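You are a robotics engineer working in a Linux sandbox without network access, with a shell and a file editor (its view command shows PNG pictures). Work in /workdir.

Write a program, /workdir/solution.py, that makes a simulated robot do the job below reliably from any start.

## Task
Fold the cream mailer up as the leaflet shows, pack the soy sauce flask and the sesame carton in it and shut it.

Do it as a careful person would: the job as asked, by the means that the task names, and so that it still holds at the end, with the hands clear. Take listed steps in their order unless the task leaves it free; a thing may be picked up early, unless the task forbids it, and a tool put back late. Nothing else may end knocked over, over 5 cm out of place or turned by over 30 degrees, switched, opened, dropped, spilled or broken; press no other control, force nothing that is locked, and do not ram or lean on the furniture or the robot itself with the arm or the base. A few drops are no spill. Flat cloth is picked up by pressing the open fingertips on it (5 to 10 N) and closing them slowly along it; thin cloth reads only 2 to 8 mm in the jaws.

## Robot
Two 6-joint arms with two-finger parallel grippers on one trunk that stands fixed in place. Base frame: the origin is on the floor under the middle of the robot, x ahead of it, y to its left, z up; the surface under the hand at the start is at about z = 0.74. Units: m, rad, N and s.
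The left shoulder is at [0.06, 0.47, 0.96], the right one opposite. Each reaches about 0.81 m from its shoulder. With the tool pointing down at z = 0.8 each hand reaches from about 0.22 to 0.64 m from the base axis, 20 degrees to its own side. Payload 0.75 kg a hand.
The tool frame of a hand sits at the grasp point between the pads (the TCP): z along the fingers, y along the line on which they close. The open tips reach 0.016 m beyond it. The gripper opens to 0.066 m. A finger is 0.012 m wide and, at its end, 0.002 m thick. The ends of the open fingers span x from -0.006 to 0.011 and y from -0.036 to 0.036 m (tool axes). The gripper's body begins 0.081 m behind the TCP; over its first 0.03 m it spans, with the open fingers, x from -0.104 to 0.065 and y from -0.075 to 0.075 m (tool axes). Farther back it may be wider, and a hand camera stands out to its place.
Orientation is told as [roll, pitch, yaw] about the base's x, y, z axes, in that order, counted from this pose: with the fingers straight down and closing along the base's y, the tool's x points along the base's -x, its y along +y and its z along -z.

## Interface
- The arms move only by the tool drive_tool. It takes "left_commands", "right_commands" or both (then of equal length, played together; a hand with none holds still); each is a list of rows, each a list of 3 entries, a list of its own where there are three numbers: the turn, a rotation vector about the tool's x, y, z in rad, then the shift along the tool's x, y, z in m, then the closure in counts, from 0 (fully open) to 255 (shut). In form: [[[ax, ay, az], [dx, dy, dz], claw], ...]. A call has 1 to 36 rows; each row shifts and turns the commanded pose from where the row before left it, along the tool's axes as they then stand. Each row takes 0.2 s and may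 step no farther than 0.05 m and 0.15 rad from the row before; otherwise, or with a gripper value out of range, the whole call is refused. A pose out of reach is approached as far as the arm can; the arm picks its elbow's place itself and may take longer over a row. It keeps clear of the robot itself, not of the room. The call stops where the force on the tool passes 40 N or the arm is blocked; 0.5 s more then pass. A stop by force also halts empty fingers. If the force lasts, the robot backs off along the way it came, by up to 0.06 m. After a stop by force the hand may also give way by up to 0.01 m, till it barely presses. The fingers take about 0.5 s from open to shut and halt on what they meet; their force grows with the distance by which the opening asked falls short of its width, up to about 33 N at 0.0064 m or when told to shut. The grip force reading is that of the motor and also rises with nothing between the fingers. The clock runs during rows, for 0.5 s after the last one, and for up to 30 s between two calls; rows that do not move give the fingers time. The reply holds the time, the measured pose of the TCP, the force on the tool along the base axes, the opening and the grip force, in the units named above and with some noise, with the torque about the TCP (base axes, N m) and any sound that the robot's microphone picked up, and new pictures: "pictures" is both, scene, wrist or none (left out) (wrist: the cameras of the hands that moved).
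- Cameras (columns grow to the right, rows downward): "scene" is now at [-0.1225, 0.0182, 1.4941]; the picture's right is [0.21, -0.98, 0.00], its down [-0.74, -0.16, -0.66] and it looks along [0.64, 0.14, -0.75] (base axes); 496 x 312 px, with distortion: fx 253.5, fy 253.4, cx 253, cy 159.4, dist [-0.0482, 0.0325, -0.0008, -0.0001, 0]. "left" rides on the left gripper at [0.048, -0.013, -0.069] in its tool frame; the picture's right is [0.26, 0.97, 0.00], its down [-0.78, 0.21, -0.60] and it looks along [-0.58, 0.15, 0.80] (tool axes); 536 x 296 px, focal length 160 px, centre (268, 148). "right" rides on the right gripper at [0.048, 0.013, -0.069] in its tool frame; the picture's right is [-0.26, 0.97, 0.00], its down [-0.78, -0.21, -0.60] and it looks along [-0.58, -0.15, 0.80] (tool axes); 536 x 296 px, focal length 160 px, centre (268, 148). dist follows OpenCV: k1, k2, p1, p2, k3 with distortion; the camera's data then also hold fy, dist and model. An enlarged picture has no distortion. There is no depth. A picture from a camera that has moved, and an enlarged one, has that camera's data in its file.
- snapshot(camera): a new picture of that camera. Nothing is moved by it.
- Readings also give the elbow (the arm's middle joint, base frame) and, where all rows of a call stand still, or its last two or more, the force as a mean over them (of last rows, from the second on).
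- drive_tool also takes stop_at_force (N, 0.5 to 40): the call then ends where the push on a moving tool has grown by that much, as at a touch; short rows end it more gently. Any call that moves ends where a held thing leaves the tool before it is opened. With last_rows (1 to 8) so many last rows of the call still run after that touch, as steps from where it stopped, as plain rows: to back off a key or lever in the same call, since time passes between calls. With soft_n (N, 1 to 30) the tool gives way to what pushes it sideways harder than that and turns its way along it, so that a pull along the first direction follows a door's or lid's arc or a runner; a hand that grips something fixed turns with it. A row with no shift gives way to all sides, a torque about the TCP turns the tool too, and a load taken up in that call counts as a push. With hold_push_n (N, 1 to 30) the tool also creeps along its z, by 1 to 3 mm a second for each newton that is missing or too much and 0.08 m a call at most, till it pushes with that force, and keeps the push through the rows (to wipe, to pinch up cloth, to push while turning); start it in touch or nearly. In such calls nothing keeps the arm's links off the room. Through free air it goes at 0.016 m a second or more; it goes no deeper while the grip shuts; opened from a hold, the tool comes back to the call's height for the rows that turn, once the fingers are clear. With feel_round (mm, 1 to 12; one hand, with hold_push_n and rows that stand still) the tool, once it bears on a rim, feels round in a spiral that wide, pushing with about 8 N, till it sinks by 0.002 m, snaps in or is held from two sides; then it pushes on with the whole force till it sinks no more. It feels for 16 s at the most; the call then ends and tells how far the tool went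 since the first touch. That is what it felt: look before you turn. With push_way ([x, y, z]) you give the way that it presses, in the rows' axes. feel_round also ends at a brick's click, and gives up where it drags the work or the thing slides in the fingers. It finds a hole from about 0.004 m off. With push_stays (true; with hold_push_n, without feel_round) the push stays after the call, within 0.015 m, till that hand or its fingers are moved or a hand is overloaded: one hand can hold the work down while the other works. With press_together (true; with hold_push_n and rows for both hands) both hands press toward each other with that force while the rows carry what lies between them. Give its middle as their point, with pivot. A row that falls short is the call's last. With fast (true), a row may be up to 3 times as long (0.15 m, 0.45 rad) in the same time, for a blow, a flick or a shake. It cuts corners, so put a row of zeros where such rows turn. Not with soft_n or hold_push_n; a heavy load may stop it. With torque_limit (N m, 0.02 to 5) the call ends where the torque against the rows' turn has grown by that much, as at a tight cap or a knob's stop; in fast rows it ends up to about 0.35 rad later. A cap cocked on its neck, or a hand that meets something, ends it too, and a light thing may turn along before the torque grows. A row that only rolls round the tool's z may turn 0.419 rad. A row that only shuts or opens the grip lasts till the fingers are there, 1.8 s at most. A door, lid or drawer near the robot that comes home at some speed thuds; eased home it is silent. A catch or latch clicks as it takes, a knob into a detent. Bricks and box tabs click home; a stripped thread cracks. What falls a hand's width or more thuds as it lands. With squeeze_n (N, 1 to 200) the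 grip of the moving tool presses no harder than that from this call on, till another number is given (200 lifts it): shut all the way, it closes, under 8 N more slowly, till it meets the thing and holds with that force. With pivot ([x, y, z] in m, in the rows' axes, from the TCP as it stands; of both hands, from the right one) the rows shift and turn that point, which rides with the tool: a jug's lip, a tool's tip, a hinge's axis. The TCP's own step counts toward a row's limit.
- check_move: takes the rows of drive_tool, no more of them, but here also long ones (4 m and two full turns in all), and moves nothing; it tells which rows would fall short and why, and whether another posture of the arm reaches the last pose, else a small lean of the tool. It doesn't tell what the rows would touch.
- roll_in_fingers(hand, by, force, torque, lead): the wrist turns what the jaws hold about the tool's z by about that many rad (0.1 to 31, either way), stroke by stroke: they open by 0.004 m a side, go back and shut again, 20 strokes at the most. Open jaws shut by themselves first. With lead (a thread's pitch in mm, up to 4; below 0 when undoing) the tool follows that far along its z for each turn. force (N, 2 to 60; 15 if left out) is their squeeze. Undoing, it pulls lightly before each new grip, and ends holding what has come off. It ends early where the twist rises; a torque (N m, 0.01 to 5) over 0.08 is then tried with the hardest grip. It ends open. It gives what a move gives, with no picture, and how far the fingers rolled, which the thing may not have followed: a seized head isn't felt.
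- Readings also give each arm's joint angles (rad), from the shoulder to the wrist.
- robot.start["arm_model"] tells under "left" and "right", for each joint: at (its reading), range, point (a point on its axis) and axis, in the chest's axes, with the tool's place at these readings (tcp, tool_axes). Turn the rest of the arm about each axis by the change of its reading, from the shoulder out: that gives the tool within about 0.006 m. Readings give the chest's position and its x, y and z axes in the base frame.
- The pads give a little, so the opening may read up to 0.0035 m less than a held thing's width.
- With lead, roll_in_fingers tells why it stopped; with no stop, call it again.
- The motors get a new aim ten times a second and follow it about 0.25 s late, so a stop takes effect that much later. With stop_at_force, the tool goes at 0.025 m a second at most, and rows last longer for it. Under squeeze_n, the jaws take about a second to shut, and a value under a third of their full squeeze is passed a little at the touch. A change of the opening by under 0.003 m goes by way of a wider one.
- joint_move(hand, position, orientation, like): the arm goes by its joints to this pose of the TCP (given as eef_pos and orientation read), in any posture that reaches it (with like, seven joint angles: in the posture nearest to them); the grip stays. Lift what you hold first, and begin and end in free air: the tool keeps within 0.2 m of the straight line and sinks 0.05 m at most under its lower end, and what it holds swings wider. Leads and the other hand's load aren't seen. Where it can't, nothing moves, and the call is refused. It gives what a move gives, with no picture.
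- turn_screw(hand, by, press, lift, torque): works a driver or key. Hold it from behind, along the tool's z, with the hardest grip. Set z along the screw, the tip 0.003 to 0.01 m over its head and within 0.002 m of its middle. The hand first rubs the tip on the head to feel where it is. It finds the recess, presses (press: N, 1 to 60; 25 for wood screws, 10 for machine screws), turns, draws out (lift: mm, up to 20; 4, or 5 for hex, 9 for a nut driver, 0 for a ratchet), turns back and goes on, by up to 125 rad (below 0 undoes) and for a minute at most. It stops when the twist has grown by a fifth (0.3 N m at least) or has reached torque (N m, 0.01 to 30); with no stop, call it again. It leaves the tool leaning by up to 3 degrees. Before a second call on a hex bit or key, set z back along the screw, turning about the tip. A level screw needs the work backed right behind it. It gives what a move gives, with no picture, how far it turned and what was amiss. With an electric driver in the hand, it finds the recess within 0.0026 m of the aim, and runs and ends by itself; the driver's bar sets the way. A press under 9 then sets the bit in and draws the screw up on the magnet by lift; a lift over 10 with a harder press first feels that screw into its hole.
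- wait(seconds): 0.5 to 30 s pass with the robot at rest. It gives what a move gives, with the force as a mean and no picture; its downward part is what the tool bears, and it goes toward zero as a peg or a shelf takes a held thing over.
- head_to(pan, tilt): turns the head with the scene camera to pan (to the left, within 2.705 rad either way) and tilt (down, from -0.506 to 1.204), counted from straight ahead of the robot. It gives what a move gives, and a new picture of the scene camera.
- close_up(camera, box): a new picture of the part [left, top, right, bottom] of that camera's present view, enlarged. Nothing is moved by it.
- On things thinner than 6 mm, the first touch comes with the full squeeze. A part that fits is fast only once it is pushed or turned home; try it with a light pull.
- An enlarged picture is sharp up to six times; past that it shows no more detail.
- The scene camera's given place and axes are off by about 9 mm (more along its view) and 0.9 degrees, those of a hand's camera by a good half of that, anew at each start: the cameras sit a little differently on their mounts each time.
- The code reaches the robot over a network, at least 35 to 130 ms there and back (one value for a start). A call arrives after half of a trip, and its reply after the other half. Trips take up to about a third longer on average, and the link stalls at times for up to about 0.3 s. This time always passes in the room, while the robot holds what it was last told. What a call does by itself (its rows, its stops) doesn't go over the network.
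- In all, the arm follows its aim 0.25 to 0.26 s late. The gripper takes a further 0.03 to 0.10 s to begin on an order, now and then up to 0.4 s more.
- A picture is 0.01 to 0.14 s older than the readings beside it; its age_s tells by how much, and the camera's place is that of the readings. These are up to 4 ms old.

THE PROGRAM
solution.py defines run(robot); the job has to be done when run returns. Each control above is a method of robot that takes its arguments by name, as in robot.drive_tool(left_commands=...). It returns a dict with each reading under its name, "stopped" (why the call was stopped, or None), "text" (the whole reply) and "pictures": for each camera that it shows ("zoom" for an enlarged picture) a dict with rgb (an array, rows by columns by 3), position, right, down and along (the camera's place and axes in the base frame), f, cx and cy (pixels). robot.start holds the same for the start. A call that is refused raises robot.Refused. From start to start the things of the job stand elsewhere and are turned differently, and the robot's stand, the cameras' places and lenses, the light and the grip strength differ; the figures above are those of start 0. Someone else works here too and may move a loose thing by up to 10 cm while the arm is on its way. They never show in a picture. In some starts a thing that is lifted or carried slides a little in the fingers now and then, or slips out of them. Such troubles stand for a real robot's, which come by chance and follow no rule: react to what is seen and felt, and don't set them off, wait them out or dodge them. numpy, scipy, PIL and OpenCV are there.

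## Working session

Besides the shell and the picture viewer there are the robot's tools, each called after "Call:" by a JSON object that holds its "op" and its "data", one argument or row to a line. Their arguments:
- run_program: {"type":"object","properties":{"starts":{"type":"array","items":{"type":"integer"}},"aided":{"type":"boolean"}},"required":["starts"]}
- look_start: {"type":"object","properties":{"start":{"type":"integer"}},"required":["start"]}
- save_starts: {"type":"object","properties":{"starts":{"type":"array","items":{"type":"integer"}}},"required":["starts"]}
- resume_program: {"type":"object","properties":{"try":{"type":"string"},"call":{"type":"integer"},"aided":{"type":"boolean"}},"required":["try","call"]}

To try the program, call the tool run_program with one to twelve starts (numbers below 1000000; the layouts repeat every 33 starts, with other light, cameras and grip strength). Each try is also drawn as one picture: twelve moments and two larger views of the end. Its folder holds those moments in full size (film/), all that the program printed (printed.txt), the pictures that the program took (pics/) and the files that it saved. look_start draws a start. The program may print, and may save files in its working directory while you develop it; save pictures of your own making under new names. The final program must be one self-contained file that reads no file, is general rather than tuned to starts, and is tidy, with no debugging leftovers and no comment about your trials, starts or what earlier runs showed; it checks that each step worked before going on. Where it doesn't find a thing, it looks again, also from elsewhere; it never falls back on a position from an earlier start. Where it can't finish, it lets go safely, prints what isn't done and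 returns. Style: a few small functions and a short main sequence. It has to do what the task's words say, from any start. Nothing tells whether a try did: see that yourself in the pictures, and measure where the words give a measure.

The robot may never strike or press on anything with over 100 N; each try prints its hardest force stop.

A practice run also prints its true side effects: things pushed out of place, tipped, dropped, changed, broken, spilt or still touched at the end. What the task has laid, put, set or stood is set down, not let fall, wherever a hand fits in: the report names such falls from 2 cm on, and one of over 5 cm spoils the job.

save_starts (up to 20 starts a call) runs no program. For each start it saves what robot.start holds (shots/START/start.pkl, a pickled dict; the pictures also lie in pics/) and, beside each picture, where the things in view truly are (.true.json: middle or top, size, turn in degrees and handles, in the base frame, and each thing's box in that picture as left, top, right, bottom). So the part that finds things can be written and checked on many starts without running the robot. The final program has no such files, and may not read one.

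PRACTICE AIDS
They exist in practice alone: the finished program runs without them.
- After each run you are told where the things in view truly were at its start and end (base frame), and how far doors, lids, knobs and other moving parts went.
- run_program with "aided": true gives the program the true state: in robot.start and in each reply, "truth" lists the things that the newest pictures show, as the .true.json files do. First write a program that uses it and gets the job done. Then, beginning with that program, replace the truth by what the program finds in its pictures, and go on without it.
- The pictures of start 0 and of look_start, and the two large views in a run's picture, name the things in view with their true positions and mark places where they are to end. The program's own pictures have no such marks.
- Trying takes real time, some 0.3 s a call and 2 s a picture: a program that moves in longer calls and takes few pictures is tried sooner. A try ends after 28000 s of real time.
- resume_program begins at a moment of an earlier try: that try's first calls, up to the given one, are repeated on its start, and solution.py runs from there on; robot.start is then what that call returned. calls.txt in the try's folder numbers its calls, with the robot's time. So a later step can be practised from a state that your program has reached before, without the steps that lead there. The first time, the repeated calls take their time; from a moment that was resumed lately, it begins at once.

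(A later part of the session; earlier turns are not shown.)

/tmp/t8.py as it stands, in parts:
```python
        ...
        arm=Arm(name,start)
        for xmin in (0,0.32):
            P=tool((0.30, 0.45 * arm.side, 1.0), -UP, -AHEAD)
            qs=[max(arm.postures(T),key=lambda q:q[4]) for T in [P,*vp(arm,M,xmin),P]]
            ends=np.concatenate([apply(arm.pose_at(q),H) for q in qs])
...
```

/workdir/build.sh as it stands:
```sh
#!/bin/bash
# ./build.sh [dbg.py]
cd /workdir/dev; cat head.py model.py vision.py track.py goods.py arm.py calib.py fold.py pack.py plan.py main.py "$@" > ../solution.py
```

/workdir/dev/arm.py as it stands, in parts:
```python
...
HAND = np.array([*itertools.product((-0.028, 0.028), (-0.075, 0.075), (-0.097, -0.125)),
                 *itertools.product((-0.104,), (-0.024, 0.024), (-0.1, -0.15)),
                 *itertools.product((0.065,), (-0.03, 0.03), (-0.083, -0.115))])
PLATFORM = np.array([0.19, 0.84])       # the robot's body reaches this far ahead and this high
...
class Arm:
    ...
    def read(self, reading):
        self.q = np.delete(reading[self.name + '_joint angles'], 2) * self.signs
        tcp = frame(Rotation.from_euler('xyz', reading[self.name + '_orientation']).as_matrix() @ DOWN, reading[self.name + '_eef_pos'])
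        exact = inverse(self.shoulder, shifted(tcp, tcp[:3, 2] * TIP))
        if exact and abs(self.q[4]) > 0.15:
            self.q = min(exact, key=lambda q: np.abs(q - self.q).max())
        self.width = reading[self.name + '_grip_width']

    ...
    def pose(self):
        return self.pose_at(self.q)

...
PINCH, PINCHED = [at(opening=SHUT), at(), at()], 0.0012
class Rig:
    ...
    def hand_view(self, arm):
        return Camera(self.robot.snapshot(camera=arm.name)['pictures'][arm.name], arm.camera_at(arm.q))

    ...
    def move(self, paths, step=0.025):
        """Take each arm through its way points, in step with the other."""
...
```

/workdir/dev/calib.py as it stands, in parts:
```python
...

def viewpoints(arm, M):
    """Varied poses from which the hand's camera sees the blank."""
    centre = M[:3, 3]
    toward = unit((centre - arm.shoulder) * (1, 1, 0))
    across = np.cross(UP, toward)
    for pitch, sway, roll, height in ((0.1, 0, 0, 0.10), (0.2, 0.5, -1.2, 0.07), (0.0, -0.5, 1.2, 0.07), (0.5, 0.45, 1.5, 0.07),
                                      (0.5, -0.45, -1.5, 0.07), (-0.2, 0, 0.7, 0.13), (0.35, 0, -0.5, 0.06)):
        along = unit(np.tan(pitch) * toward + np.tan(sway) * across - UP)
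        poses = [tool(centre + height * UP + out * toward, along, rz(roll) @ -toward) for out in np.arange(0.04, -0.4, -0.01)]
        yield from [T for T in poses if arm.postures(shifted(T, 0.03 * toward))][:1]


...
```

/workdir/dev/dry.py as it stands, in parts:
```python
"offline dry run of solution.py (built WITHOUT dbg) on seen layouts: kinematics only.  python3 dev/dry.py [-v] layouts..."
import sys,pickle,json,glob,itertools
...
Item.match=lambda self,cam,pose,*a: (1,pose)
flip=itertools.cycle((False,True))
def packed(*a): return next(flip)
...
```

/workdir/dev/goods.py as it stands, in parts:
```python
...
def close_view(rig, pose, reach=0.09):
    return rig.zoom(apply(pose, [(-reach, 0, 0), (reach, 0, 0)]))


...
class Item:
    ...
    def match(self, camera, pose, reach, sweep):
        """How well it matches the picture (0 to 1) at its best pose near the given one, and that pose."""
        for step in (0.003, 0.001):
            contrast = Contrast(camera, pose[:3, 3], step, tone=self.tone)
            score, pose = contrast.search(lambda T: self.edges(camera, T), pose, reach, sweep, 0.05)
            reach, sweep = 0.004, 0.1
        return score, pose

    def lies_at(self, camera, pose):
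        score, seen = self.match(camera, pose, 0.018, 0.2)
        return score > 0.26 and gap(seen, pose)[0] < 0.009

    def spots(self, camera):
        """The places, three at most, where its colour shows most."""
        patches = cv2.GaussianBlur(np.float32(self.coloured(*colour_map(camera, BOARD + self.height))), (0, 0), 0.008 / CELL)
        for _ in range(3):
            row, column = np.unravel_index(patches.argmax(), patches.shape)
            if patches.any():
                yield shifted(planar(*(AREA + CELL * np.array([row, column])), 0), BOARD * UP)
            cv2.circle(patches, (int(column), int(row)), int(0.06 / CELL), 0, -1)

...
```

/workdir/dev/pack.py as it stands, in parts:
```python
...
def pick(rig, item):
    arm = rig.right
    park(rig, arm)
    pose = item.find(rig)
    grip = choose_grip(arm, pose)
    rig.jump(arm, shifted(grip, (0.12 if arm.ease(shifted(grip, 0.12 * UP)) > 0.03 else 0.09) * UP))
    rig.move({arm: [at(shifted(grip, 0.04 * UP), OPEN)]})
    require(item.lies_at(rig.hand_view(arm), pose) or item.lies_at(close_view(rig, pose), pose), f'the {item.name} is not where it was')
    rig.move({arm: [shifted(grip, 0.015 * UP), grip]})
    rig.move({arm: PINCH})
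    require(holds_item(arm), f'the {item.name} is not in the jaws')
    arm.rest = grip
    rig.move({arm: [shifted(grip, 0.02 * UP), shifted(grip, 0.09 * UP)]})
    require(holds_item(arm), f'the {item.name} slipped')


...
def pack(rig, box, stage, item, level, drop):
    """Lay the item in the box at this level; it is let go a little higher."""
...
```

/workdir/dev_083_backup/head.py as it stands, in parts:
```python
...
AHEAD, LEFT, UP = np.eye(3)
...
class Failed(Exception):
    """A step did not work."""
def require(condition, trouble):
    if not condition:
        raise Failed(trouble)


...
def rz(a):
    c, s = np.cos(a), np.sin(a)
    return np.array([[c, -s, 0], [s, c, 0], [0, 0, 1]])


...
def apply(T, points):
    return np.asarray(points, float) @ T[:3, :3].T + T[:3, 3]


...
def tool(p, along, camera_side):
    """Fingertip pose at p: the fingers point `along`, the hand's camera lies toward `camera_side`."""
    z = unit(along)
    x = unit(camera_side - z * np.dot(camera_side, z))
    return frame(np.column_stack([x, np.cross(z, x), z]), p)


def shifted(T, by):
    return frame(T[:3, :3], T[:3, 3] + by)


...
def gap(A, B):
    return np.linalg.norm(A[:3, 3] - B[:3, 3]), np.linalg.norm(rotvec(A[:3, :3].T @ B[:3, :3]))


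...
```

```bash
cd /workdir; export OMP_NUM_THREADS=1; python3 - <<'E'
s=open('dev/calib.py').read()
s=s.replace('''def viewpoints(arm, M):''','''def over_body(T):
    """The pose, raised as far as it takes to keep the hand well off the robot's body."""
    x, _, z = apply(T, HAND).T
    return shifted(T, np.max(PLATFORM[1] + 0.035 - z[x < PLATFORM[0] + 0.04], initial=0) * UP)


def viewpoints(arm, M):''')
s=s.replace('''        poses = [tool(centre + height * UP + out * toward, along, rz(roll) @ -toward) for out in np.arange(0.04, -0.4, -0.01)]
''','''        above = tool(centre + height * UP, along, rz(roll) @ -toward)
        poses = [over_body(shifted(above, out * toward)) for out in np.arange(0.04, -0.4, -0.01)]
''')
open('dev/calib.py','w').write(s)
s=open('dev/goods.py').read()
old=s[s.index("    def lies_at("):s.index("    def spots(")]
s=s.replace(old,'''    def offset(self, camera, pose):
        """How far from this pose the picture shows it."""
        score, seen = self.match(camera, pose, 0.018, 0.2)
        require(score > 0.28 and np.all(np.less(gap(seen, pose), (0.014, 0.15))), f'the {self.name} is not where it was')
        return seen[:3, 3] - pose[:3, 3]

''')
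open('dev/goods.py','w').write(s)
s=open('dev/pack.py').read()
old=s[s.index("    require(item.lies_at("):s.index("    rig.move({arm: PINCH})")]
s=s.replace(old,'''    lag = (arm.aim - arm.pose)[:3, 3] * (1, 1, 0)
    grip = shifted(grip, item.offset(rig.hand_view(arm), pose) + lag)
    rig.move({arm: [shifted(grip, height * UP) for height in (0.03, 0.02, 0.01, 0)]})
''')
open('dev/pack.py','w').write(s)
s=open('dev/dry.py').read()
open('dev/dry.py','w').write(s)
E
sed -i 's/for xmin in (0,0.32):/for xmin in (0,):/; s/\*vp(arm,M,xmin)/*viewpoints(arm,M)/' /tmp/t8.py; python3 /tmp/t8.py; grep -h -A3 'carton lies_at' runs/077_start504/log.txt runs/078_start504/log.txt runs/072_start345/log.txt | cut -c1-150
```

```text
0 [0.381, 0.134] | l 7: room  86/ 86 far 178 low 32 y  -29 | r 7: room  35/ 35 far 169 low 41 y  -88 
3 [0.301, 0.162] | l 7: room  35/ 24 far 180 low 44 y  -32 | r 7: room  35/ 21 far 223 low 45 y  -93 
7 [0.321, 0.211] | l 7: room  36/ 31 far 177 low 32 y  -28 | r 7: room  35/ 21 far 205 low 45 y -140 
8 [0.331, 0.117] | l 7: room  38/ 38 far 180 low 35 y  -32 | r 7: room  35/ 32 far 205 low 45 y  -64 
9 [0.471, 0.287] | l 7: room 160/146 far 169 low 31 y  -16 | r 7: room  35/ 35 far  78 low 41 y -246 
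11 [0.345, 0.142] | l 7: room  51/ 51 far 179 low 31 y  -30 | r 7: room  35/ 32 far 190 low 45 y  -82 
12 [0.297, 0.103] | l 7: room  35/ 23 far 180 low 47 y  -34 | r 7: room  35/ 24 far 234 low 45 y  -37 
14 [0.274, 0.127] | l 7: room  35/ 22 far 186 low 45 y  -34 | r 7: room  33/ 16 far 246 low 45 y  -47 
15 [0.319, 0.122] | l 7: room  35/ 31 far 180 low 35 y  -32 | r 7: room  35/ 31 far 213 low 45 y  -64 
18 [0.337, 0.267] | l 7: room  43/ 40 far 171 low 27 y  -24 | r 7: room  35/ 20 far 187 low 45 y -197 
19 [0.28, 0.176] | l 7: room  35/ 22 far 180 low 43 y  -32 | r 7: room  24/  7 far 237 low 45 y  -95 
20 [0.279, 0.213] | l 7: room  35/ 21 far 179 low 42 y  -30 | r 7: room  12/ -1 far 238 low 45 y -133 
21 [0.268, 0.127] | l 7: room  35/ 20 far 190 low 45 y  -34 | r 7: room  28/ 10 far 256 low 45 y  -47 
23 [0.34, 0.068] | l 7: room  43/ 43 far 180 low 34 y  -33 | r 7: room  35/ 35 far 203 low 40 y  -27 
25 [0.308, 0.206] | l 7: room  35/ 22 far 178 low 41 y  -29 | r 7: room  35/ 18 far 217 low 45 y -131 
126 carton lies_at 510s  d=-3,-1,-0.2 t0 |  0.21 err 7,-5,9 z0.748 t0 
127 carton lies_at 510s  d=-3,-1,-0.2 t0 |  0.53 err -3,-1,-1 z0.748 t0 
128 LOOK put:1348 514s  d=-3,-1,-0.2 t0 |  fit 0.90  
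129 put:1348 518s  d=-3,-1,-0.2 t0 | R-19,5,104 w50.6  
130 LOOK put:1349 518s  d=-1,-1,-0.2 t0 | R-18,5,104 w50.6 fit 0.88  
--
92 carton lies_at 429s  d=-3,-1,-0.1 t0 |  0.21 err 7,-5,8 z0.748 t0 
93 carton lies_at 429s  d=-3,-1,-0.1 t0 |  0.54 err -3,-0,-1 z0.748 t0 
94 LOOK put:1349 434s  d=-3,-1,-0.1 t0 |  fit 0.87  
95 put:1349 438s  d=-3,-1,-0.0 t0 | R-19,5,103 w50.6  
96 LOOK put:1350 438s  d=-1,-0,-0.1 t0 | R-17,6,103 w50.6 fit 0.83  
--
59 carton lies_at 409s  d=-1,0,0.1 t0 |  0.19 err -17,-69,-1 z0.748 t0 
60 carton lies_at 409s  d=-1,0,0.1 t0 |  0.23 err 8,-50,-1 z0.748 t0 
## pack: the sesame carton is not where it was
61 before let_go 409s  d=-1,0,-0.1 t0 |   
62 LOOK bring_box:1257 425s  d=-1,0,-0.2 t0 |  fit 0.94  
--
65 carton lies_at 433s  d=-1,0,0.1 t0 |  0.34 err 1,-3,-1 z0.748 t0 
66 LOOK put:1310 437s  d=-1,0,-0.1 t0 |  fit 0.95  
67 put:1310 442s  d=-1,0,-0.1 t0 | R-18,4,103 w50.4  
68 LOOK put:1311 442s  d=-0,0,-0.0 t0 | R-17,4,103 w50.4 fit 0.90  
```

```bash
cd /workdir; export OMP_NUM_THREADS=1; python3 - <<'E'
s=open('dev/calib.py').read()
old=s[s.index('def over_body'):s.index('def viewpoints')]
s=s.replace(old,'''def off_body(T):
    """The pose, moved ahead and up as far as it takes to keep the hand well off the robot's body."""
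    T = shifted(T, max(PLATFORM[0] + 0.1 - T[0, 3], 0) * AHEAD)
    x, _, z = apply(T, HAND).T
    return shifted(T, np.max(PLATFORM[1] + 0.035 - z[x < PLATFORM[0] + 0.04], initial=0) * UP)


''').replace('over_body(','off_body(')
open('dev/calib.py','w').write(s)
s=open('dev/goods.py').read()
old=s[s.index("    def offset("):s.index("    def spots(")]
s=s.replace(old,'''    def offset(self, rig, pose):
        """How far from this pose it lies, as the hand above it sees it or, where that is dazzled, the scene camera."""
        for camera in (rig.hand_view(rig.right), close_view(rig, pose)):
            score, seen = self.match(camera, pose, 0.018, 0.2)
            if score > 0.35 and np.all(np.less(gap(seen, pose), (0.014, 0.15))):
                return seen[:3, 3] - pose[:3, 3]
        raise Failed(f'the {self.name} is not where it was')

''')
open('dev/goods.py','w').write(s)
s=open('dev/pack.py').read()
s=s.replace("item.offset(rig.hand_view(arm), pose)","item.offset(rig, pose)")
open('dev/pack.py','w').write(s)
s=open('dev/dry.py').read()
s=s.replace("flip=itertools","def close_view(*a): pass\nflip=itertools")
open('dev/dry.py','w').write(s)
E
python3 /tmp/t8.py | cut -d'|' -f1,3; sed -n 75,210p dev/pack.py
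```

```text
0 [0.381, 0.134] | r 7: room  35/ 35 far 169 low 41 y  -88 
3 [0.301, 0.162] | r 7: room  35/ 21 far 225 low 45 y  -93 
7 [0.321, 0.211] | r 7: room  35/ 21 far 206 low 45 y -149 
8 [0.331, 0.117] | r 7: room  35/ 32 far 205 low 45 y  -64 
9 [0.471, 0.287] | r 7: room  35/ 35 far  78 low 41 y -246 
11 [0.345, 0.142] | r 7: room  35/ 32 far 190 low 45 y  -82 
12 [0.297, 0.103] | r 7: room  35/ 24 far 234 low 45 y  -37 
14 [0.274, 0.127] | r 7: room  35/ 21 far 253 low 45 y  -66 
15 [0.319, 0.122] | r 7: room  35/ 31 far 213 low 45 y  -64 
18 [0.337, 0.267] | r 7: room  35/ 21 far 190 low 45 y -206 
19 [0.28, 0.176] | r 7: room  35/ 21 far 248 low 45 y -114 
20 [0.279, 0.213] | r 7: room  35/ 21 far 248 low 45 y -152 
21 [0.268, 0.127] | r 7: room  35/ 21 far 259 low 45 y  -66 
23 [0.34, 0.068] | r 7: room  35/ 35 far 203 low 40 y  -27 
25 [0.308, 0.206] | r 7: room  35/ 20 far 216 low 45 y -141 

# ---------------------------------------------------------------- shutting

WALL = 88
EDGE_GRIPS = {'flap': tool((0.273, 0.06, CARD / 2), -LEFT, AHEAD),
              **{side + ' wing': tool((0.192, s * 0.116, CARD / 2), (-1.6, -s, 0), -AHEAD) for side, s in SIDES.items()}}
BOX_PIN = tool((-0.033, -0.0895, 0.071), lean(62, 90), UP)
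TUCK = ((4, 50), (12, 50), (20, 50), (28, 52), (35, 56), (39, 70), (42, 85),      # the angles of the lid and the flap
        (45, 98), (48, 108), (51, 112), (56, 112), (60, 112), (64, 111), (68, 108))


def wing_grip(M, side, angle, out=0.0, up=0.0):
    """The hand at a lid wing that is folded by this angle: one finger on the wing, the other behind the lid."""
    s = SIDES[side]
    panels = folded({'back': WALL, side + ' wing': angle})
    front = apply(panels[side + ' wing'], (0.194, s * 0.128, -np.interp(angle, (40, 100), (0.003, 0))))
    back = apply(panels['lid'], (0.194, 0, -np.interp(angle, (0, 60, 110, 150), (0, 0.012, 0.008, 0))))
    opening = max(back[0] - front[0], SHUT)
    return at(M @ tool(front + (opening / 2, s * out, up), lean(68, -s * 90), UP), opening)


def edge_grip(panel, angle):
    """The pinch on the flap or a wing of the upright lid, with that panel folded by this angle."""
    return folded({'back': WALL, panel: angle})[panel] @ EDGE_GRIPS[panel]


def crease(rig, box, arm, panel, far, rest):
    """Pinch the flap or a wing and swing it far about its crease, which twists the lid but does not push it; let go where it rests."""
    M, start = box.pose, box.bend(panel)
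    grip = M @ edge_grip(panel, start)
    rig.move({arm: [at(shifted(backed(grip, 0.045), 0.055 * arm.side * M[:3, 1]), OPEN), backed(grip, 0.045), grip, *PINCH]})
    require(arm.width > PINCHED, f'the {panel} is not in the jaws')
    rig.move({arm: [M @ edge_grip(panel, angle) for angle in range(10, far + 1, 15) if angle > start]})
    require(arm.width > PINCHED, f'the {panel} slipped')
    rig.move({arm: [M @ edge_grip(panel, angle) for angle in np.linspace(far, rest + 7, 4)[1:]] + [at(opening=0.035), at()]})
    rig.move({arm: [backed(arm.aim, 0.045), shifted(backed(arm.aim, 0.045), 0.055 * arm.side * M[:3, 1])]})
    box.expect({panel: rest})


def fold_wing(rig, box, arm):
    """Fold a wing flat against the lid and keep both in the jaws."""
    M, side, wing = box.pose, arm.name, arm.name + ' wing'
    if not box.bend(wing):
        crease(rig, box, arm, wing, 85, 40)
    start = box[wing] - 60
    rig.move({arm: [wing_grip(M, side, start, 0.06, 0.03), wing_grip(M, side, start)]})
    rig.insist(arm, [wing_grip(M, side, angle) for angle in range(0, 151, 15) if angle > start])
    arm.bias = 0.0
    rig.move({arm: [at(), wing_grip(M, side, 165), wing_grip(M, side, 175), *PINCH]})
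    require(0.0045 < arm.width < 0.012, f'the {wing} is not folded')
    box.expect({wing: 102}, lock=True)


def hold_lid(rig, box, stage):
    """The left hand pinches the lid, slides the box by it unless it stands well, and presses it on the table."""
    arm = rig.left
    M = take_lid(rig, box, arm, WALL)
    if stage.ease(M) < 0.07:
        goal = stage.better(M)
        rig.move({arm: [between(M, goal, t) @ lid_grip('left', WALL, 0) for t in np.linspace(0.2, 1, 5)]})
        box.expect(pose=goal)
    rig.move({arm: [at(press=10), at(press=20)]})
    box.look(held=True)


def fold_wings_and_flap(rig, box, stage):
    """One hand holds the lid while the other folds."""
    L, R = rig.arms
    box.look()
    holding = not box.bend('left wing')
    if holding:
        hold_lid(rig, box, stage)
    fold_wing(rig, box, R)
    rig.move({L: leave_lid(L) * holding, R: [at(press=10), at(press=20)]})
    box.look(held=True)
    if box['flap'] < 50:
        crease(rig, box, L, 'flap', 130, 63)
        box.look('flap', held=True)
        require(box['flap'] > 50, 'the flap is not folded')
    fold_wing(rig, box, L)
    rig.move({arm: [at(press=0)] + [wing_grip(box.pose, arm.name, angle) for angle in (160, 140, 120, 100, 80)] +
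              [wing_grip(box.pose, arm.name, 80, 0.08, 0.02)] for arm in rig.arms})


def tuck_grip(M, lid, flap, tilt=None):
    """The left hand astride the lid's front crease: one finger on the flap, the other on the lid.

    With a tilt given, the jaws are open and only the finger on the lid is placed."""
    panels = folded({'back': np.interp(lid, (0, 15), (85, 91)), 'lid': lid, 'flap': flap})
    front, back = apply(panels['flap'], (0.2756, 0, 0)), apply(panels['lid'], (0.2076, 0, 0))
    span = back - front
    opening = OPEN if tilt is not None else min(np.linalg.norm(span), OPEN)
    tilt = np.arctan2(span[2], span[0]) if tilt is None else np.radians(tilt)
    hand = tool((-opening / 2, 0, 0), lean(np.interp(np.degrees(tilt), (-45, 0), (46, 5)), -90), LEFT)
    return at(M @ frame(ry(-tilt), back) @ hand, opening)


def tuck_entry(lid):
    """The left hand's way round the lid's edge, to where it stands astride the front crease."""
    start = tuck_grip(np.eye(4), max(lid - 9, -4), 45)[0]
    behind = shifted(backed(start, 0.04), 0.01 * UP)
    return [shifted(behind, (0, 0.15, 0.03)), behind, start]


def tuck_flap(rig, box):
    """Bring the lid down, squeezing the flap in behind the front wall. A lid that is low with the flap outside is first raised."""
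    arm, M, lid = rig.left, box.pose, box.bend('lid')
    rig.move({arm: [at(M @ T, OPEN) for T in tuck_entry(lid)]})
    rig.insist(arm, [tuck_grip(M, *angles) for angles in TUCK if angles[0] > (lid if lid > 62 else min(lid, 38))])
    arm.bias = 0.0
    rig.move({arm: [tuck_grip(M, 70, 98), tuck_grip(M, 71, 0, 18)]})


def shut_lid(rig, box):
    """The right hand pins the box by a wall while the left one tucks the flap in; then that hand presses the lid home."""
    L, R = rig.arms
    box.look('lid')
    rig.touch(R, hover(rig, box, R, shifted(BOX_PIN, (0, -0.04, 0.04)), 0.03) @ BOX_PIN)
    rig.move({R: [at(press=10), at(press=20)]})
    M = box.look()
    tuck_flap(rig, box)
    rig.move({L: [tuck_grip(M, 76, 0, 10)], R: [at(press=0), shifted(R.aim, -0.05 * M[:3, 1] + 0.03 * UP)]})
    rig.move({L: [tuck_grip(M, lid, 90, tilt) for lid, tilt in ((82, 3), (88, -3), (92, -5))] + [at(press=5)]})
    box.expect({'back': 90.5, 'lid': 91, 'flap': 88})
    rig.wait(8)
    rig.move({L: [at(shifted(L.aim, 0.03 * UP), press=0), shifted(L.aim, 0.12 * UP)]})
    for arm in rig.arms:
        park(rig, arm)
    box.look('lid')
    require(box['lid'] > 85, 'the lid is not shut')
```

```bash
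cd /workdir; export OMP_NUM_THREADS=1; ./build.sh; python3 dev/dry.py 9 25 | cut -c1-250; ./build.sh dbg.py
```

```text
== 9 (0.47 0.29 26; 0.62 -0.22 -172)  477,182,-13 e0.20 c14  415,174,-13 e0.16 c11  408,65,13 e0.18 c9  457,304,30 e0.15 c9  grip tilt 11 e0.36  grip tilt 0 e0.56 least [(0.15, 'fold_ear'), (0.15, 'raise_ear'), (0.17, 'put')]  time 437
== 25 (0.31 0.21 36; 0.34 -0.22 8)  430,180,-14 e0.32 c41  390,180,-13 e0.21 c44  355,115,13 e0.19 c105  307,216,30 e0.18 c2  grip tilt 0 e0.72  grip tilt 0 e0.68 least [(0.13, 'put'), (0.16, 'crease'), (0.18, 'draw_blank')]  time 440
```

Call:
{"op": "run_program", "data": {
  "starts": [20,58,54,55,91,504],
  "aided": true
}}

```text
start 20: the program ran to its end; ended at 638 s after 377 calls; force stops 1, the hardest at 40 N; side effects: none; picture: runs/086_start20/film.png
truly, at the start (base frame, m): cream mailer middle [0.279, 0.213, 0.741], turned -93.0 degrees; soy sauce flask middle [0.358, -0.148, 0.759], turned -108.0 degrees; cream mailer inside top [0.283, 0.212, 0.743], turned -93.0 degrees; sesame carton middle [0.33, -0.23, 0.758], turned -115.0 degrees; cream mailer back wall middle [0.372, 0.208, 0.741], turned to -0.0 degrees (shut 90.0, open 0.0); cream mailer left back ear middle [0.377, 0.329, 0.741], turned to 0.0 degrees (shut 90.0, open 0.0); cream mailer lid middle [0.463, 0.203, 0.741], turned to -0.0 degrees (shut 90.0, open 0.0); cream mailer left lid wing middle [0.469, 0.314, 0.741], turned to 0.0 degrees (shut 90.0, open 0.0); cream mailer left outer wall middle [0.287, 0.344, 0.741], turned to -0.0 degrees (shut 90.0, open 0.0); cream mailer left wall top middle [0.289, 0.381, 0.741], turned to 0.0 degrees (shut 90.0, open 0.0); cream mailer right back ear middle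 [0.364, 0.087, 0.741], turned to 0.0 degrees (shut 90.0, open 0.0); cream mailer tuck flap middle [0.55, 0.198, 0.741], turned to 0.0 degrees (shut 90.0, open 0.0); cream mailer right lid wing middle [0.457, 0.091, 0.741], turned to 0.0 degrees (shut 90.0, open 0.0); cream mailer left inner wall middle [0.291, 0.417, 0.741], turned to 0.0 degrees (shut 90.0, open 0.0); cream mailer right inner wall middle [0.268, 0.008, 0.741], turned to 0.0 degrees (shut 90.0, open 0.0); cream mailer right wall top middle [0.27, 0.044, 0.741], turned to 0.0 degrees (shut 90.0, open 0.0)
truly, at the end (base frame, m): cream mailer middle [0.356, 0.118, 0.741], turned -75.0 degrees; soy sauce flask middle [0.362, 0.121, 0.754], turned -166.0 degrees; cream mailer inside top [0.36, 0.119, 0.743], turned -75.0 degrees; sesame carton middle [0.363, 0.119, 0.775], turned -164.0 degrees; cream mailer left wall top middle [0.333, 0.21, 0.809], turned to 83.1 degrees (shut 90.0, open 0.0); cream mailer left outer wall middle [0.332, 0.214, 0.775], turned to 89.6 degrees (shut 90.0, open 0.0); cream mailer left inner wall middle [0.334, 0.207, 0.776], turned to 96.3 degrees (shut 90.0, open 0.0); cream mailer left lid wing middle [0.337, 0.198, 0.782], turned to 101.2 degrees (shut 90.0, open 0.0); cream mailer left front ear middle [0.298, 0.201, 0.776], turned to 89.5 degrees (shut 90.0, open 0.0); yellow board middle [0.341, -0.187, 0.744], turned -111.0 degrees; cream mailer lid middle [0.357, 0.118, 0.806], turned to 91.2 degrees (shut 90.0, open 0.0); cream mailer back wall middle [0.413, 0.133, 0.775], turned to 91.1 degrees (shut 90.0, open 0.0); cream mailer tuck flap middle [0.302, 0.104, 0.774], turned to 88.4 degrees (shut 90.0, open 0.0); cream mailer front wall middle [0.297, 0.103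, 0.775], turned to 85.1 degrees (shut 90.0, open 0.0); teal t-shirt middle [0.637, -0.285, 0.781]
truly, parts that move: cream mailer back wall turns from 90 (shut) to 0 (open) degrees: -0 at the start, -0.2 to 147.2 on the way, 91.1 at the end; cream mailer left back ear turns from 90 (shut) to 0 (open) degrees: 0 at the start, -25.5 to 153.8 on the way, 89.5 at the end; cream mailer lid turns from 90 (shut) to 0 (open) degrees: -0 at the start, -2.8 to 91.2 on the way, 91.2 at the end; cream mailer left lid wing turns from 90 (shut) to 0 (open) degrees: 0 at the start, -17.8 to 172 on the way, 101.2 at the end; cream mailer left outer wall turns from 90 (shut) to 0 (open) degrees: -0 at the start, -0 to 90.4 on the way, 89.6 at the end; cream mailer left wall top turns from 90 (shut) to 0 (open) degrees: 0 at the start, -0.1 to 98.5 on the way, 83.1 at the end; cream mailer right back ear turns from 90 (shut) to 0 (open) degrees: 0 at the start, -26.5 to 139.4 on the way, 89.5 at the end; cream mailer tuck flap turns from 90 (shut) to 0 (open) degrees: 0 at the start, -10.1 to 122.2 on the way, 88.4 at the end
13 raise_wall: a move was stopped: stopped in row 6 (left hand): the force on the tool passed its limit at 40 N (
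79 pack: the sesame carton is not where it was

start 58: the program ran to its end; ended at 587 s after 329 calls; force stops 0; side effects: none; picture: runs/086_start58/film.png
truly, at the start (base frame, m): cream mailer middle [0.308, 0.206, 0.741], turned -54.0 degrees; soy sauce flask middle [0.345, -0.216, 0.759], turned 8.0 degrees; cream mailer inside top [0.311, 0.208, 0.743], turned -54.0 degrees; sesame carton middle [0.432, -0.205, 0.758], turned 1.0 degrees; cream mailer back wall middle [0.383, 0.26, 0.741], turned to -0.0 degrees (shut 90.0, open 0.0); cream mailer lid middle [0.457, 0.313, 0.741], turned to -0.0 degrees (shut 90.0, open 0.0); cream mailer right lid wing middle [0.522, 0.222, 0.741], turned to 0.0 degrees (shut 90.0, open 0.0); cream mailer right back ear middle [0.453, 0.16, 0.741], turned to 0.0 degrees (shut 90.0, open 0.0); cream mailer left lid wing middle [0.391, 0.404, 0.741], turned to 0.0 degrees (shut 90.0, open 0.0); cream mailer tuck flap middle [0.527, 0.364, 0.741], turned to 0.0 degrees (shut 90.0, open 0.0); cream mailer left back ear middle [0.311, 0.357, 0.741], turned to 0.0 degrees (shut 90.0, open 0.0); yellow board middle [0.388, -0.214, 0.744], turned 5.0 degrees; cream mailer right outer wall middle [0.385, 0.098, 0.741], turned to -0.0 degrees (shut 90.0, open 0.0); cream mailer left outer wall middle [0.231, 0.313, 0.741], turned to -0.0 degrees (shut 90.0, open 0.0); cream mailer right wall top middle [0.406, 0.069, 0.741], turned to 0.0 degrees (shut 90.0, open 0.0); cream mailer right front ear middle [0.305, 0.054, 0.741], turned to -0.0 degrees (shut 90.0, open 0.0)
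truly, at the end (base frame, m): cream mailer middle [0.351, 0.116, 0.741], turned -77.0 degrees; soy sauce flask middle [0.355, 0.115, 0.754], turned -166.0 degrees; cream mailer inside top [0.355, 0.117, 0.743], turned -77.0 degrees; sesame carton middle [0.358, 0.114, 0.775], turned 13.0 degrees; cream mailer left wall top middle [0.33, 0.209, 0.809], turned to 81.7 degrees (shut 90.0, open 0.0); cream mailer left outer wall middle [0.329, 0.212, 0.775], turned to 89.6 degrees (shut 90.0, open 0.0); cream mailer left inner wall middle [0.331, 0.205, 0.777], turned to 97.7 degrees (shut 90.0, open 0.0); cream mailer left front ear middle [0.295, 0.201, 0.776], turned to 89.5 degrees (shut 90.0, open 0.0); cream mailer left lid wing middle [0.334, 0.196, 0.782], turned to 101.3 degrees (shut 90.0, open 0.0); yellow board middle [0.388, -0.214, 0.744], turned 5.0 degrees; cream mailer lid middle [0.351, 0.116, 0.806], turned to 91.2 degrees (shut 90.0, open 0.0); cream mailer back wall middle [0.408, 0.129, 0.775], turned to 91.1 degrees (shut 90.0, open 0.0); cream mailer tuck flap middle [0.296, 0.103, 0.774], turned to 88.4 degrees (shut 90.0, open 0.0); cream mailer front wall middle [0.29, 0.102, 0.775], turned to 85.1 degrees (shut 90.0, open 0.0); teal t-shirt middle [0.637, -0.335, 0.781]; washing tub middle [0.645, -0.34, 0.775], turned 0.0 degrees
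truly, parts that move: cream mailer back wall turns from 90 (shut) to 0 (open) degrees: -0 at the start, -0 to 145.4 on the way, 91.1 at the end; cream mailer lid turns from 90 (shut) to 0 (open) degrees: -0 at the start, -2.2 to 91.2 on the way, 91.2 at the end; cream mailer right lid wing turns from 90 (shut) to 0 (open) degrees: 0 at the start, -0.9 to 172 on the way, 103.2 at the end; cream mailer right back ear turns from 90 (shut) to 0 (open) degrees: 0 at the start, -21.5 to 142.7 on the way, 89.5 at the end; cream mailer left lid wing turns from 90 (shut) to 0 (open) degrees: 0 at the start, -19.9 to 172 on the way, 101.3 at the end; cream mailer tuck flap turns from 90 (shut) to 0 (open) degrees: 0 at the start, -9.2 to 125.6 on the way, 88.4 at the end; cream mailer left back ear turns from 90 (shut) to 0 (open) degrees: 0 at the start, -21.1 to 152.6 on the way, 89.5 at the end; cream mailer right outer wall turns from 90 (shut) to 0 (open) degrees: -0 at the start, -0 to 90.4 on the way, 89.6 at the end

start 54: the program ran to its end; ended at 562 s after 313 calls; force stops 0; side effects: none; picture: runs/086_start54/film.png
truly, at the start (base frame, m): cream mailer middle [0.268, 0.128, 0.741], turned -92.0 degrees; soy sauce flask middle [0.351, -0.165, 0.759], turned -65.0 degrees; cream mailer inside top [0.272, 0.127, 0.743], turned -92.0 degrees; sesame carton middle [0.387, -0.244, 0.758], turned -72.0 degrees; cream mailer back wall middle [0.36, 0.124, 0.741], turned to -0.0 degrees (shut 90.0, open 0.0); cream mailer left back ear middle [0.363, 0.245, 0.741], turned to 0.0 degrees (shut 90.0, open 0.0); cream mailer lid middle [0.451, 0.12, 0.741], turned to -0.0 degrees (shut 90.0, open 0.0); cream mailer right inner wall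 middle [0.26, -0.077, 0.741], turned to 0.0 degrees (shut 90.0, open 0.0); cream mailer left outer wall middle [0.273, 0.259, 0.741], turned to -0.0 degrees (shut 90.0, open 0.0); cream mailer right back ear middle [0.354, 0.003, 0.741], turned to 0.0 degrees (shut 90.0, open 0.0); cream mailer right wall top middle [0.261, -0.041, 0.741], turned to 0.0 degrees (shut 90.0, open 0.0); cream mailer front wall middle [0.175, 0.131, 0.741], turned to 0.0 degrees (shut 90.0, open 0.0); cream mailer right outer wall middle [0.262, -0.004, 0.741], turned to -0.0 degrees (shut 90.0, open 0.0); cream mailer left lid wing middle [0.456, 0.232, 0.741], turned to 0.0 degrees (shut 90.0, open 0.0); cream mailer left wall top middle [0.274, 0.296, 0.741], turned to 0.0 degrees (shut 90.0, open 0.0); cream mailer right lid wing middle [0.447, 0.009, 0.741], turned to 0.0 degrees (shut 90.0, open 0.0)
truly, at the end (base frame, m): cream mailer middle [0.344, 0.109, 0.741], turned -78.0 degrees; soy sauce flask middle [0.347, 0.11, 0.754], turned -169.0 degrees; cream mailer inside top [0.348, 0.11, 0.743], turned -78.0 degrees; sesame carton middle [0.351, 0.111, 0.775], turned -167.0 degrees; cream mailer left wall top middle [0.324, 0.202, 0.809], turned to 87.9 degrees (shut 90.0, open 0.0); cream mailer left outer wall middle [0.323, 0.206, 0.775], turned to 89.6 degrees (shut 90.0, open 0.0); cream mailer left inner wall middle [0.325, 0.199, 0.776], turned to 91.5 degrees (shut 90.0, open 0.0); cream mailer left lid wing middle [0.327, 0.193, 0.781], turned to 93.9 degrees (shut 90.0, open 0.0); cream mailer left front ear middle [0.289, 0.195, 0.776], turned to 89.5 degrees (shut 90.0, open 0.0); yellow board middle [0.366, -0.205, 0.744], turned -68.0 degrees; cream mailer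 lid middle [0.344, 0.109, 0.806], turned to 91.2 degrees (shut 90.0, open 0.0); cream mailer back wall middle [0.401, 0.121, 0.775], turned to 91.1 degrees (shut 90.0, open 0.0); cream mailer tuck flap middle [0.289, 0.097, 0.774], turned to 88.3 degrees (shut 90.0, open 0.0); cream mailer front wall middle [0.283, 0.096, 0.775], turned to 85.0 degrees (shut 90.0, open 0.0)
truly, parts that move: cream mailer back wall turns from 90 (shut) to 0 (open) degrees: -0 at the start, -0 to 146.5 on the way, 91.1 at the end; cream mailer left back ear turns from 90 (shut) to 0 (open) degrees: 0 at the start, -23 to 151.5 on the way, 89.5 at the end; cream mailer lid turns from 90 (shut) to 0 (open) degrees: -0 at the start, -2.2 to 91.2 on the way, 91.2 at the end; cream mailer right inner wall turns from 90 (shut) to 0 (open) degrees: 0 at the start, 0 to 109.5 on the way, 87.1 at the end; cream mailer left outer wall turns from 90 (shut) to 0 (open) degrees: -0 at the start, -0 to 90.3 on the way, 89.6 at the end; cream mailer right back ear turns from 90 (shut) to 0 (open) degrees: 0 at the start, -24.7 to 149.3 on the way, 89.5 at the end; cream mailer right wall top turns from 90 (shut) to 0 (open) degrees: 0 at the start, -0.6 to 99.1 on the way, 92.3 at the end; cream mailer front wall turns from 90 (shut) to 0 (open) degrees: 0 at the start, 0 to 146.7 on the way, 85 at the end

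start 55: the program ran to its end; ended at 574 s after 334 calls; force stops 1, the hardest at 40 N; side effects: none; picture: runs/086_start55/film.png
truly, at the start (base frame, m): cream mailer middle [0.377, 0.26, 0.741], turned -57.0 degrees; soy sauce flask middle [0.356, -0.122, 0.759], turned -91.0 degrees; cream mailer inside top [0.38, 0.262, 0.743], turned -57.0 degrees; sesame carton middle [0.354, -0.209, 0.758], turned -98.0 degrees; cream mailer back wall middle [0.454, 0.311, 0.741], turned to -0.0 degrees (shut 90.0, open 0.0); yellow board middle [0.352, -0.165, 0.744], turned -94.0 degrees; cream mailer left back ear middle [0.386, 0.411, 0.741], turned to 0.0 degrees (shut 90.0, open 0.0); cream mailer left outer wall middle [0.304, 0.37, 0.741], turned to -0.0 degrees (shut 90.0, open 0.0); cream mailer front wall middle [0.3, 0.209, 0.741], turned to 0.0 degrees (shut 90.0, open 0.0); cream mailer lid middle [0.53, 0.361, 0.741], turned to -0.0 degrees (shut 90.0, open 0.0); cream mailer right back ear middle [0.52, 0.209, 0.741], turned to 0.0 degrees (shut 90.0, open 0.0); cream mailer right outer wall middle [0.45, 0.15, 0.741], turned to -0.0 degrees (shut 90.0, open 0.0); cream mailer left wall top middle [0.284, 0.401, 0.741], turned to 0.0 degrees (shut 90.0, open 0.0); cream mailer right front ear middle [0.368, 0.108, 0.741], turned to -0.0 degrees (shut 90.0, open 0.0); cream mailer left front ear middle [0.234, 0.311, 0.741], turned to -0.0 degrees (shut 90.0, open 0.0); cream mailer left lid wing middle [0.468, 0.455, 0.741], turned to 0.0 degrees (shut 90.0, open 0.0)
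truly, at the end (base frame, m): cream mailer middle [0.354, 0.119, 0.741], turned -76.0 degrees; soy sauce flask middle [0.355, 0.124, 0.754], turned -168.0 degrees; cream mailer left wall top middle [0.331, 0.211, 0.809], turned to 84.7 degrees (shut 90.0, open 0.0); cream mailer left outer wall middle [0.331, 0.214, 0.775], turned to 89.6 degrees (shut 90.0, open 0.0); cream mailer left inner wall middle [0.332, 0.207, 0.776], turned to 94.7 degrees (shut 90.0, open 0.0); cream mailer left front ear middle [0.297, 0.203, 0.776], turned to 89.6 degrees (shut 90.0, open 0.0); cream mailer left lid wing middle [0.335, 0.199, 0.782], turned to 101.3 degrees (shut 90.0, open 0.0); cream mailer lid middle [0.354, 0.119, 0.806], turned to 91.2 degrees (shut 90.0, open 0.0); yellow board middle [0.352, -0.165, 0.744], turned -94.0 degrees; cream mailer back wall middle [0.41, 0.132, 0.775], turned to 91.1 degrees (shut 90.0, open 0.0); cream mailer tuck flap middle [0.299, 0.105, 0.774], turned to 88.3 degrees (shut 90.0, open 0.0); cream mailer front wall middle [0.293, 0.104, 0.775], turned to 84.9 degrees (shut 90.0, open 0.0)
truly, parts that move: cream mailer back wall turns from 90 (shut) to 0 (open) degrees: -0 at the start, -0 to 147.1 on the way, 91.1 at the end; cream mailer left back ear turns from 90 (shut) to 0 (open) degrees: 0 at the start, -25.2 to 151.8 on the way, 89.5 at the end; cream mailer left outer wall turns from 90 (shut) to 0 (open) degrees: -0 at the start, -0 to 90.3 on the way, 89.6 at the end; cream mailer front wall turns from 90 (shut) to 0 (open) degrees: 0 at the start, 0 to 145.8 on the way, 84.9 at the end; cream mailer lid turns from 90 (shut) to 0 (open) degrees: -0 at the start, -2.8 to 91.2 on the way, 91.2 at the end; cream mailer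 right back ear turns from 90 (shut) to 0 (open) degrees: 0 at the start, -26.3 to 144.1 on the way, 89.5 at the end; cream mailer right outer wall turns from 90 (shut) to 0 (open) degrees: -0 at the start, -0.1 to 90.4 on the way, 89.6 at the end; cream mailer left wall top turns from 90 (shut) to 0 (open) degrees: 0 at the start, -0.1 to 98.2 on the way, 84.7 at the end
7 raise_wall: a move was stopped: stopped in row 6 (left hand): the force on the tool passed its limit at 40 N (

start 91: the program ran to its end; ended at 590 s after 332 calls; force stops 0; side effects: none; picture: runs/086_start91/film.png
truly, at the start (base frame, m): cream mailer middle [0.308, 0.205, 0.741], turned -54.0 degrees; soy sauce flask middle [0.345, -0.216, 0.759], turned 8.0 degrees; cream mailer inside top [0.311, 0.208, 0.743], turned -54.0 degrees; sesame carton middle [0.431, -0.205, 0.758], turned 1.0 degrees; yellow board middle [0.388, -0.214, 0.744], turned 5.0 degrees; cream mailer right front ear middle [0.305, 0.054, 0.741], turned to -0.0 degrees (shut 90.0, open 0.0); cream mailer right inner wall middle [0.428, 0.039, 0.741], turned to 0.0 degrees (shut 90.0, open 0.0); cream mailer right wall top middle [0.406, 0.068, 0.741], turned to 0.0 degrees (shut 90.0, open 0.0); cream mailer back wall middle [0.383, 0.26, 0.741], turned to -0.0 degrees (shut 90.0, open 0.0); cream mailer right outer wall middle [0.385, 0.098, 0.741], turned to -0.0 degrees (shut 90.0, open 0.0); cream mailer lid middle [0.457, 0.313, 0.741], turned to -0.0 degrees (shut 90.0, open 0.0); cream mailer right back ear middle [0.453, 0.16, 0.741], turned to 0.0 degrees (shut 90.0, open 0.0); cream mailer right lid wing middle [0.522, 0.222, 0.741], turned to 0.0 degrees (shut 90.0, open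 0.0); cream mailer left back ear middle [0.311, 0.357, 0.741], turned to 0.0 degrees (shut 90.0, open 0.0); cream mailer left lid wing middle [0.392, 0.404, 0.741], turned to 0.0 degrees (shut 90.0, open 0.0); cream mailer left outer wall middle [0.231, 0.313, 0.741], turned to -0.0 degrees (shut 90.0, open 0.0)
truly, at the end (base frame, m): cream mailer middle [0.351, 0.117, 0.741], turned -76.0 degrees; soy sauce flask middle [0.352, 0.116, 0.754], turned -166.0 degrees; cream mailer inside top [0.355, 0.118, 0.743], turned -76.0 degrees; sesame carton middle [0.355, 0.117, 0.775], turned 13.0 degrees; cream mailer left wall top middle [0.328, 0.21, 0.809], turned to 81.5 degrees (shut 90.0, open 0.0); cream mailer left outer wall middle [0.328, 0.213, 0.775], turned to 89.6 degrees (shut 90.0, open 0.0); cream mailer left inner wall middle [0.329, 0.206, 0.777], turned to 97.8 degrees (shut 90.0, open 0.0); cream mailer left front ear middle [0.294, 0.201, 0.776], turned to 89.5 degrees (shut 90.0, open 0.0); cream mailer left lid wing middle [0.332, 0.197, 0.782], turned to 101.3 degrees (shut 90.0, open 0.0); yellow board middle [0.388, -0.214, 0.744], turned 5.0 degrees; cream mailer lid middle [0.351, 0.117, 0.806], turned to 91.2 degrees (shut 90.0, open 0.0); cream mailer back wall middle [0.408, 0.131, 0.775], turned to 91.1 degrees (shut 90.0, open 0.0); cream mailer tuck flap middle [0.296, 0.104, 0.774], turned to 88.3 degrees (shut 90.0, open 0.0); cream mailer front wall middle [0.291, 0.103, 0.775], turned to 84.7 degrees (shut 90.0, open 0.0); teal t-shirt middle [0.637, -0.335, 0.781]
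truly, parts that move: cream mailer right front ear turns from 90 (shut) to 0 (open) degrees: -0 at the start, -17.1 to 143.7 on the way, 89.5 at the end; cream mailer right inner wall turns from 90 (shut) to 0 (open) degrees: 0 at the start, 0 to 109.5 on the way, 86.9 at the end; cream mailer right wall top turns from 90 (shut) to 0 (open) degrees: 0 at the start, -0.5 to 93.8 on the way, 92.5 at the end; cream mailer back wall turns from 90 (shut) to 0 (open) degrees: -0 at the start, -0 to 144.4 on the way, 91.1 at the end; cream mailer right outer wall turns from 90 (shut) to 0 (open) degrees: -0 at the start, -0 to 90.5 on the way, 89.6 at the end; cream mailer lid turns from 90 (shut) to 0 (open) degrees: -0 at the start, -2.4 to 91.2 on the way, 91.2 at the end; cream mailer right back ear turns from 90 (shut) to 0 (open) degrees: 0 at the start, -18.8 to 142.8 on the way, 89.5 at the end; cream mailer right lid wing turns from 90 (shut) to 0 (open) degrees: 0 at the start, -1.2 to 172 on the way, 103.2 at the end

start 504: the program ran to its end; ended at 615 s after 361 calls; force stops 0; side effects: none; picture: runs/086_start504/film.png
truly, at the start (base frame, m): cream mailer middle [0.471, 0.287, 0.741], turned -64.0 degrees; soy sauce flask middle [0.619, -0.222, 0.759], turned -172.0 degrees; cream mailer inside top [0.474, 0.289, 0.743], turned -64.0 degrees; sesame carton middle [0.533, -0.233, 0.758], turned -179.0 degrees; cream mailer front wall middle [0.388, 0.248, 0.741], turned to 0.0 degrees (shut 90.0, open 0.0); cream mailer left front ear middle [0.336, 0.357, 0.741], turned to -0.0 degrees (shut 90.0, open 0.0); cream mailer left outer wall middle [0.414, 0.406, 0.741], turned to -0.0 degrees (shut 90.0, open 0.0); cream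 mailer right front ear middle [0.441, 0.139, 0.741], turned to -0.0 degrees (shut 90.0, open 0.0); cream mailer left wall top middle [0.398, 0.44, 0.741], turned to 0.0 degrees (shut 90.0, open 0.0); cream mailer left inner wall middle [0.382, 0.472, 0.741], turned to 0.0 degrees (shut 90.0, open 0.0); cream mailer back wall middle [0.554, 0.328, 0.741], turned to -0.0 degrees (shut 90.0, open 0.0); cream mailer right outer wall middle [0.528, 0.169, 0.741], turned to -0.0 degrees (shut 90.0, open 0.0); cream mailer left back ear middle [0.5, 0.436, 0.741], turned to 0.0 degrees (shut 90.0, open 0.0); cream mailer right wall top middle [0.544, 0.135, 0.741], turned to 0.0 degrees (shut 90.0, open 0.0); cream mailer right back ear middle [0.606, 0.218, 0.741], turned to 0.0 degrees (shut 90.0, open 0.0); cream mailer right inner wall middle [0.56, 0.103, 0.741], turned to 0.0 degrees (shut 90.0, open 0.0)
truly, at the end (base frame, m): cream mailer middle [0.408, 0.041, 0.741], turned -75.0 degrees; cream mailer left wall top middle [0.384, 0.133, 0.809], turned to 80.0 degrees (shut 90.0, open 0.0); cream mailer left outer wall middle [0.384, 0.136, 0.775], turned to 89.7 degrees (shut 90.0, open 0.0); cream mailer left front ear middle [0.35, 0.124, 0.776], turned to 89.5 degrees (shut 90.0, open 0.0); cream mailer left inner wall middle [0.385, 0.129, 0.777], turned to 99.3 degrees (shut 90.0, open 0.0); cream mailer left lid wing middle [0.389, 0.121, 0.782], turned to 101.2 degrees (shut 90.0, open 0.0)
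truly, parts that move: cream mailer front wall turns from 90 (shut) to 0 (open) degrees: 0 at the start, 0 to 143.3 on the way, 84.9 at the end; cream mailer left front ear turns from 90 (shut) to 0 (open) degrees: -0 at the start, -14.6 to 158 on the way, 89.5 at the end; cream mailer left outer wall turns from 90 (shut) to 0 (open) degrees: -0 at the start, -2.1 to 90.4 on the way, 89.7 at the end; cream mailer right front ear turns from 90 (shut) to 0 (open) degrees: -0 at the start, -14.6 to 147.4 on the way, 89.5 at the end; cream mailer left wall top turns from 90 (shut) to 0 (open) degrees: 0 at the start, -0.4 to 86.2 on the way, 80 at the end; cream mailer left inner wall turns from 90 (shut) to 0 (open) degrees: 0 at the start, -0.1 to 109.6 on the way, 99.3 at the end; cream mailer back wall turns from 90 (shut) to 0 (open) degrees: -0 at the start, -0 to 143 on the way, 91.1 at the end; cream mailer right outer wall turns from 90 (shut) to 0 (open) degrees: -0 at the start, -0.1 to 90.5 on the way, 89.6 at the end
23 raise_left_side: the left side panel is not in the jaws
75 pack: the sesame carton is not where it was
```

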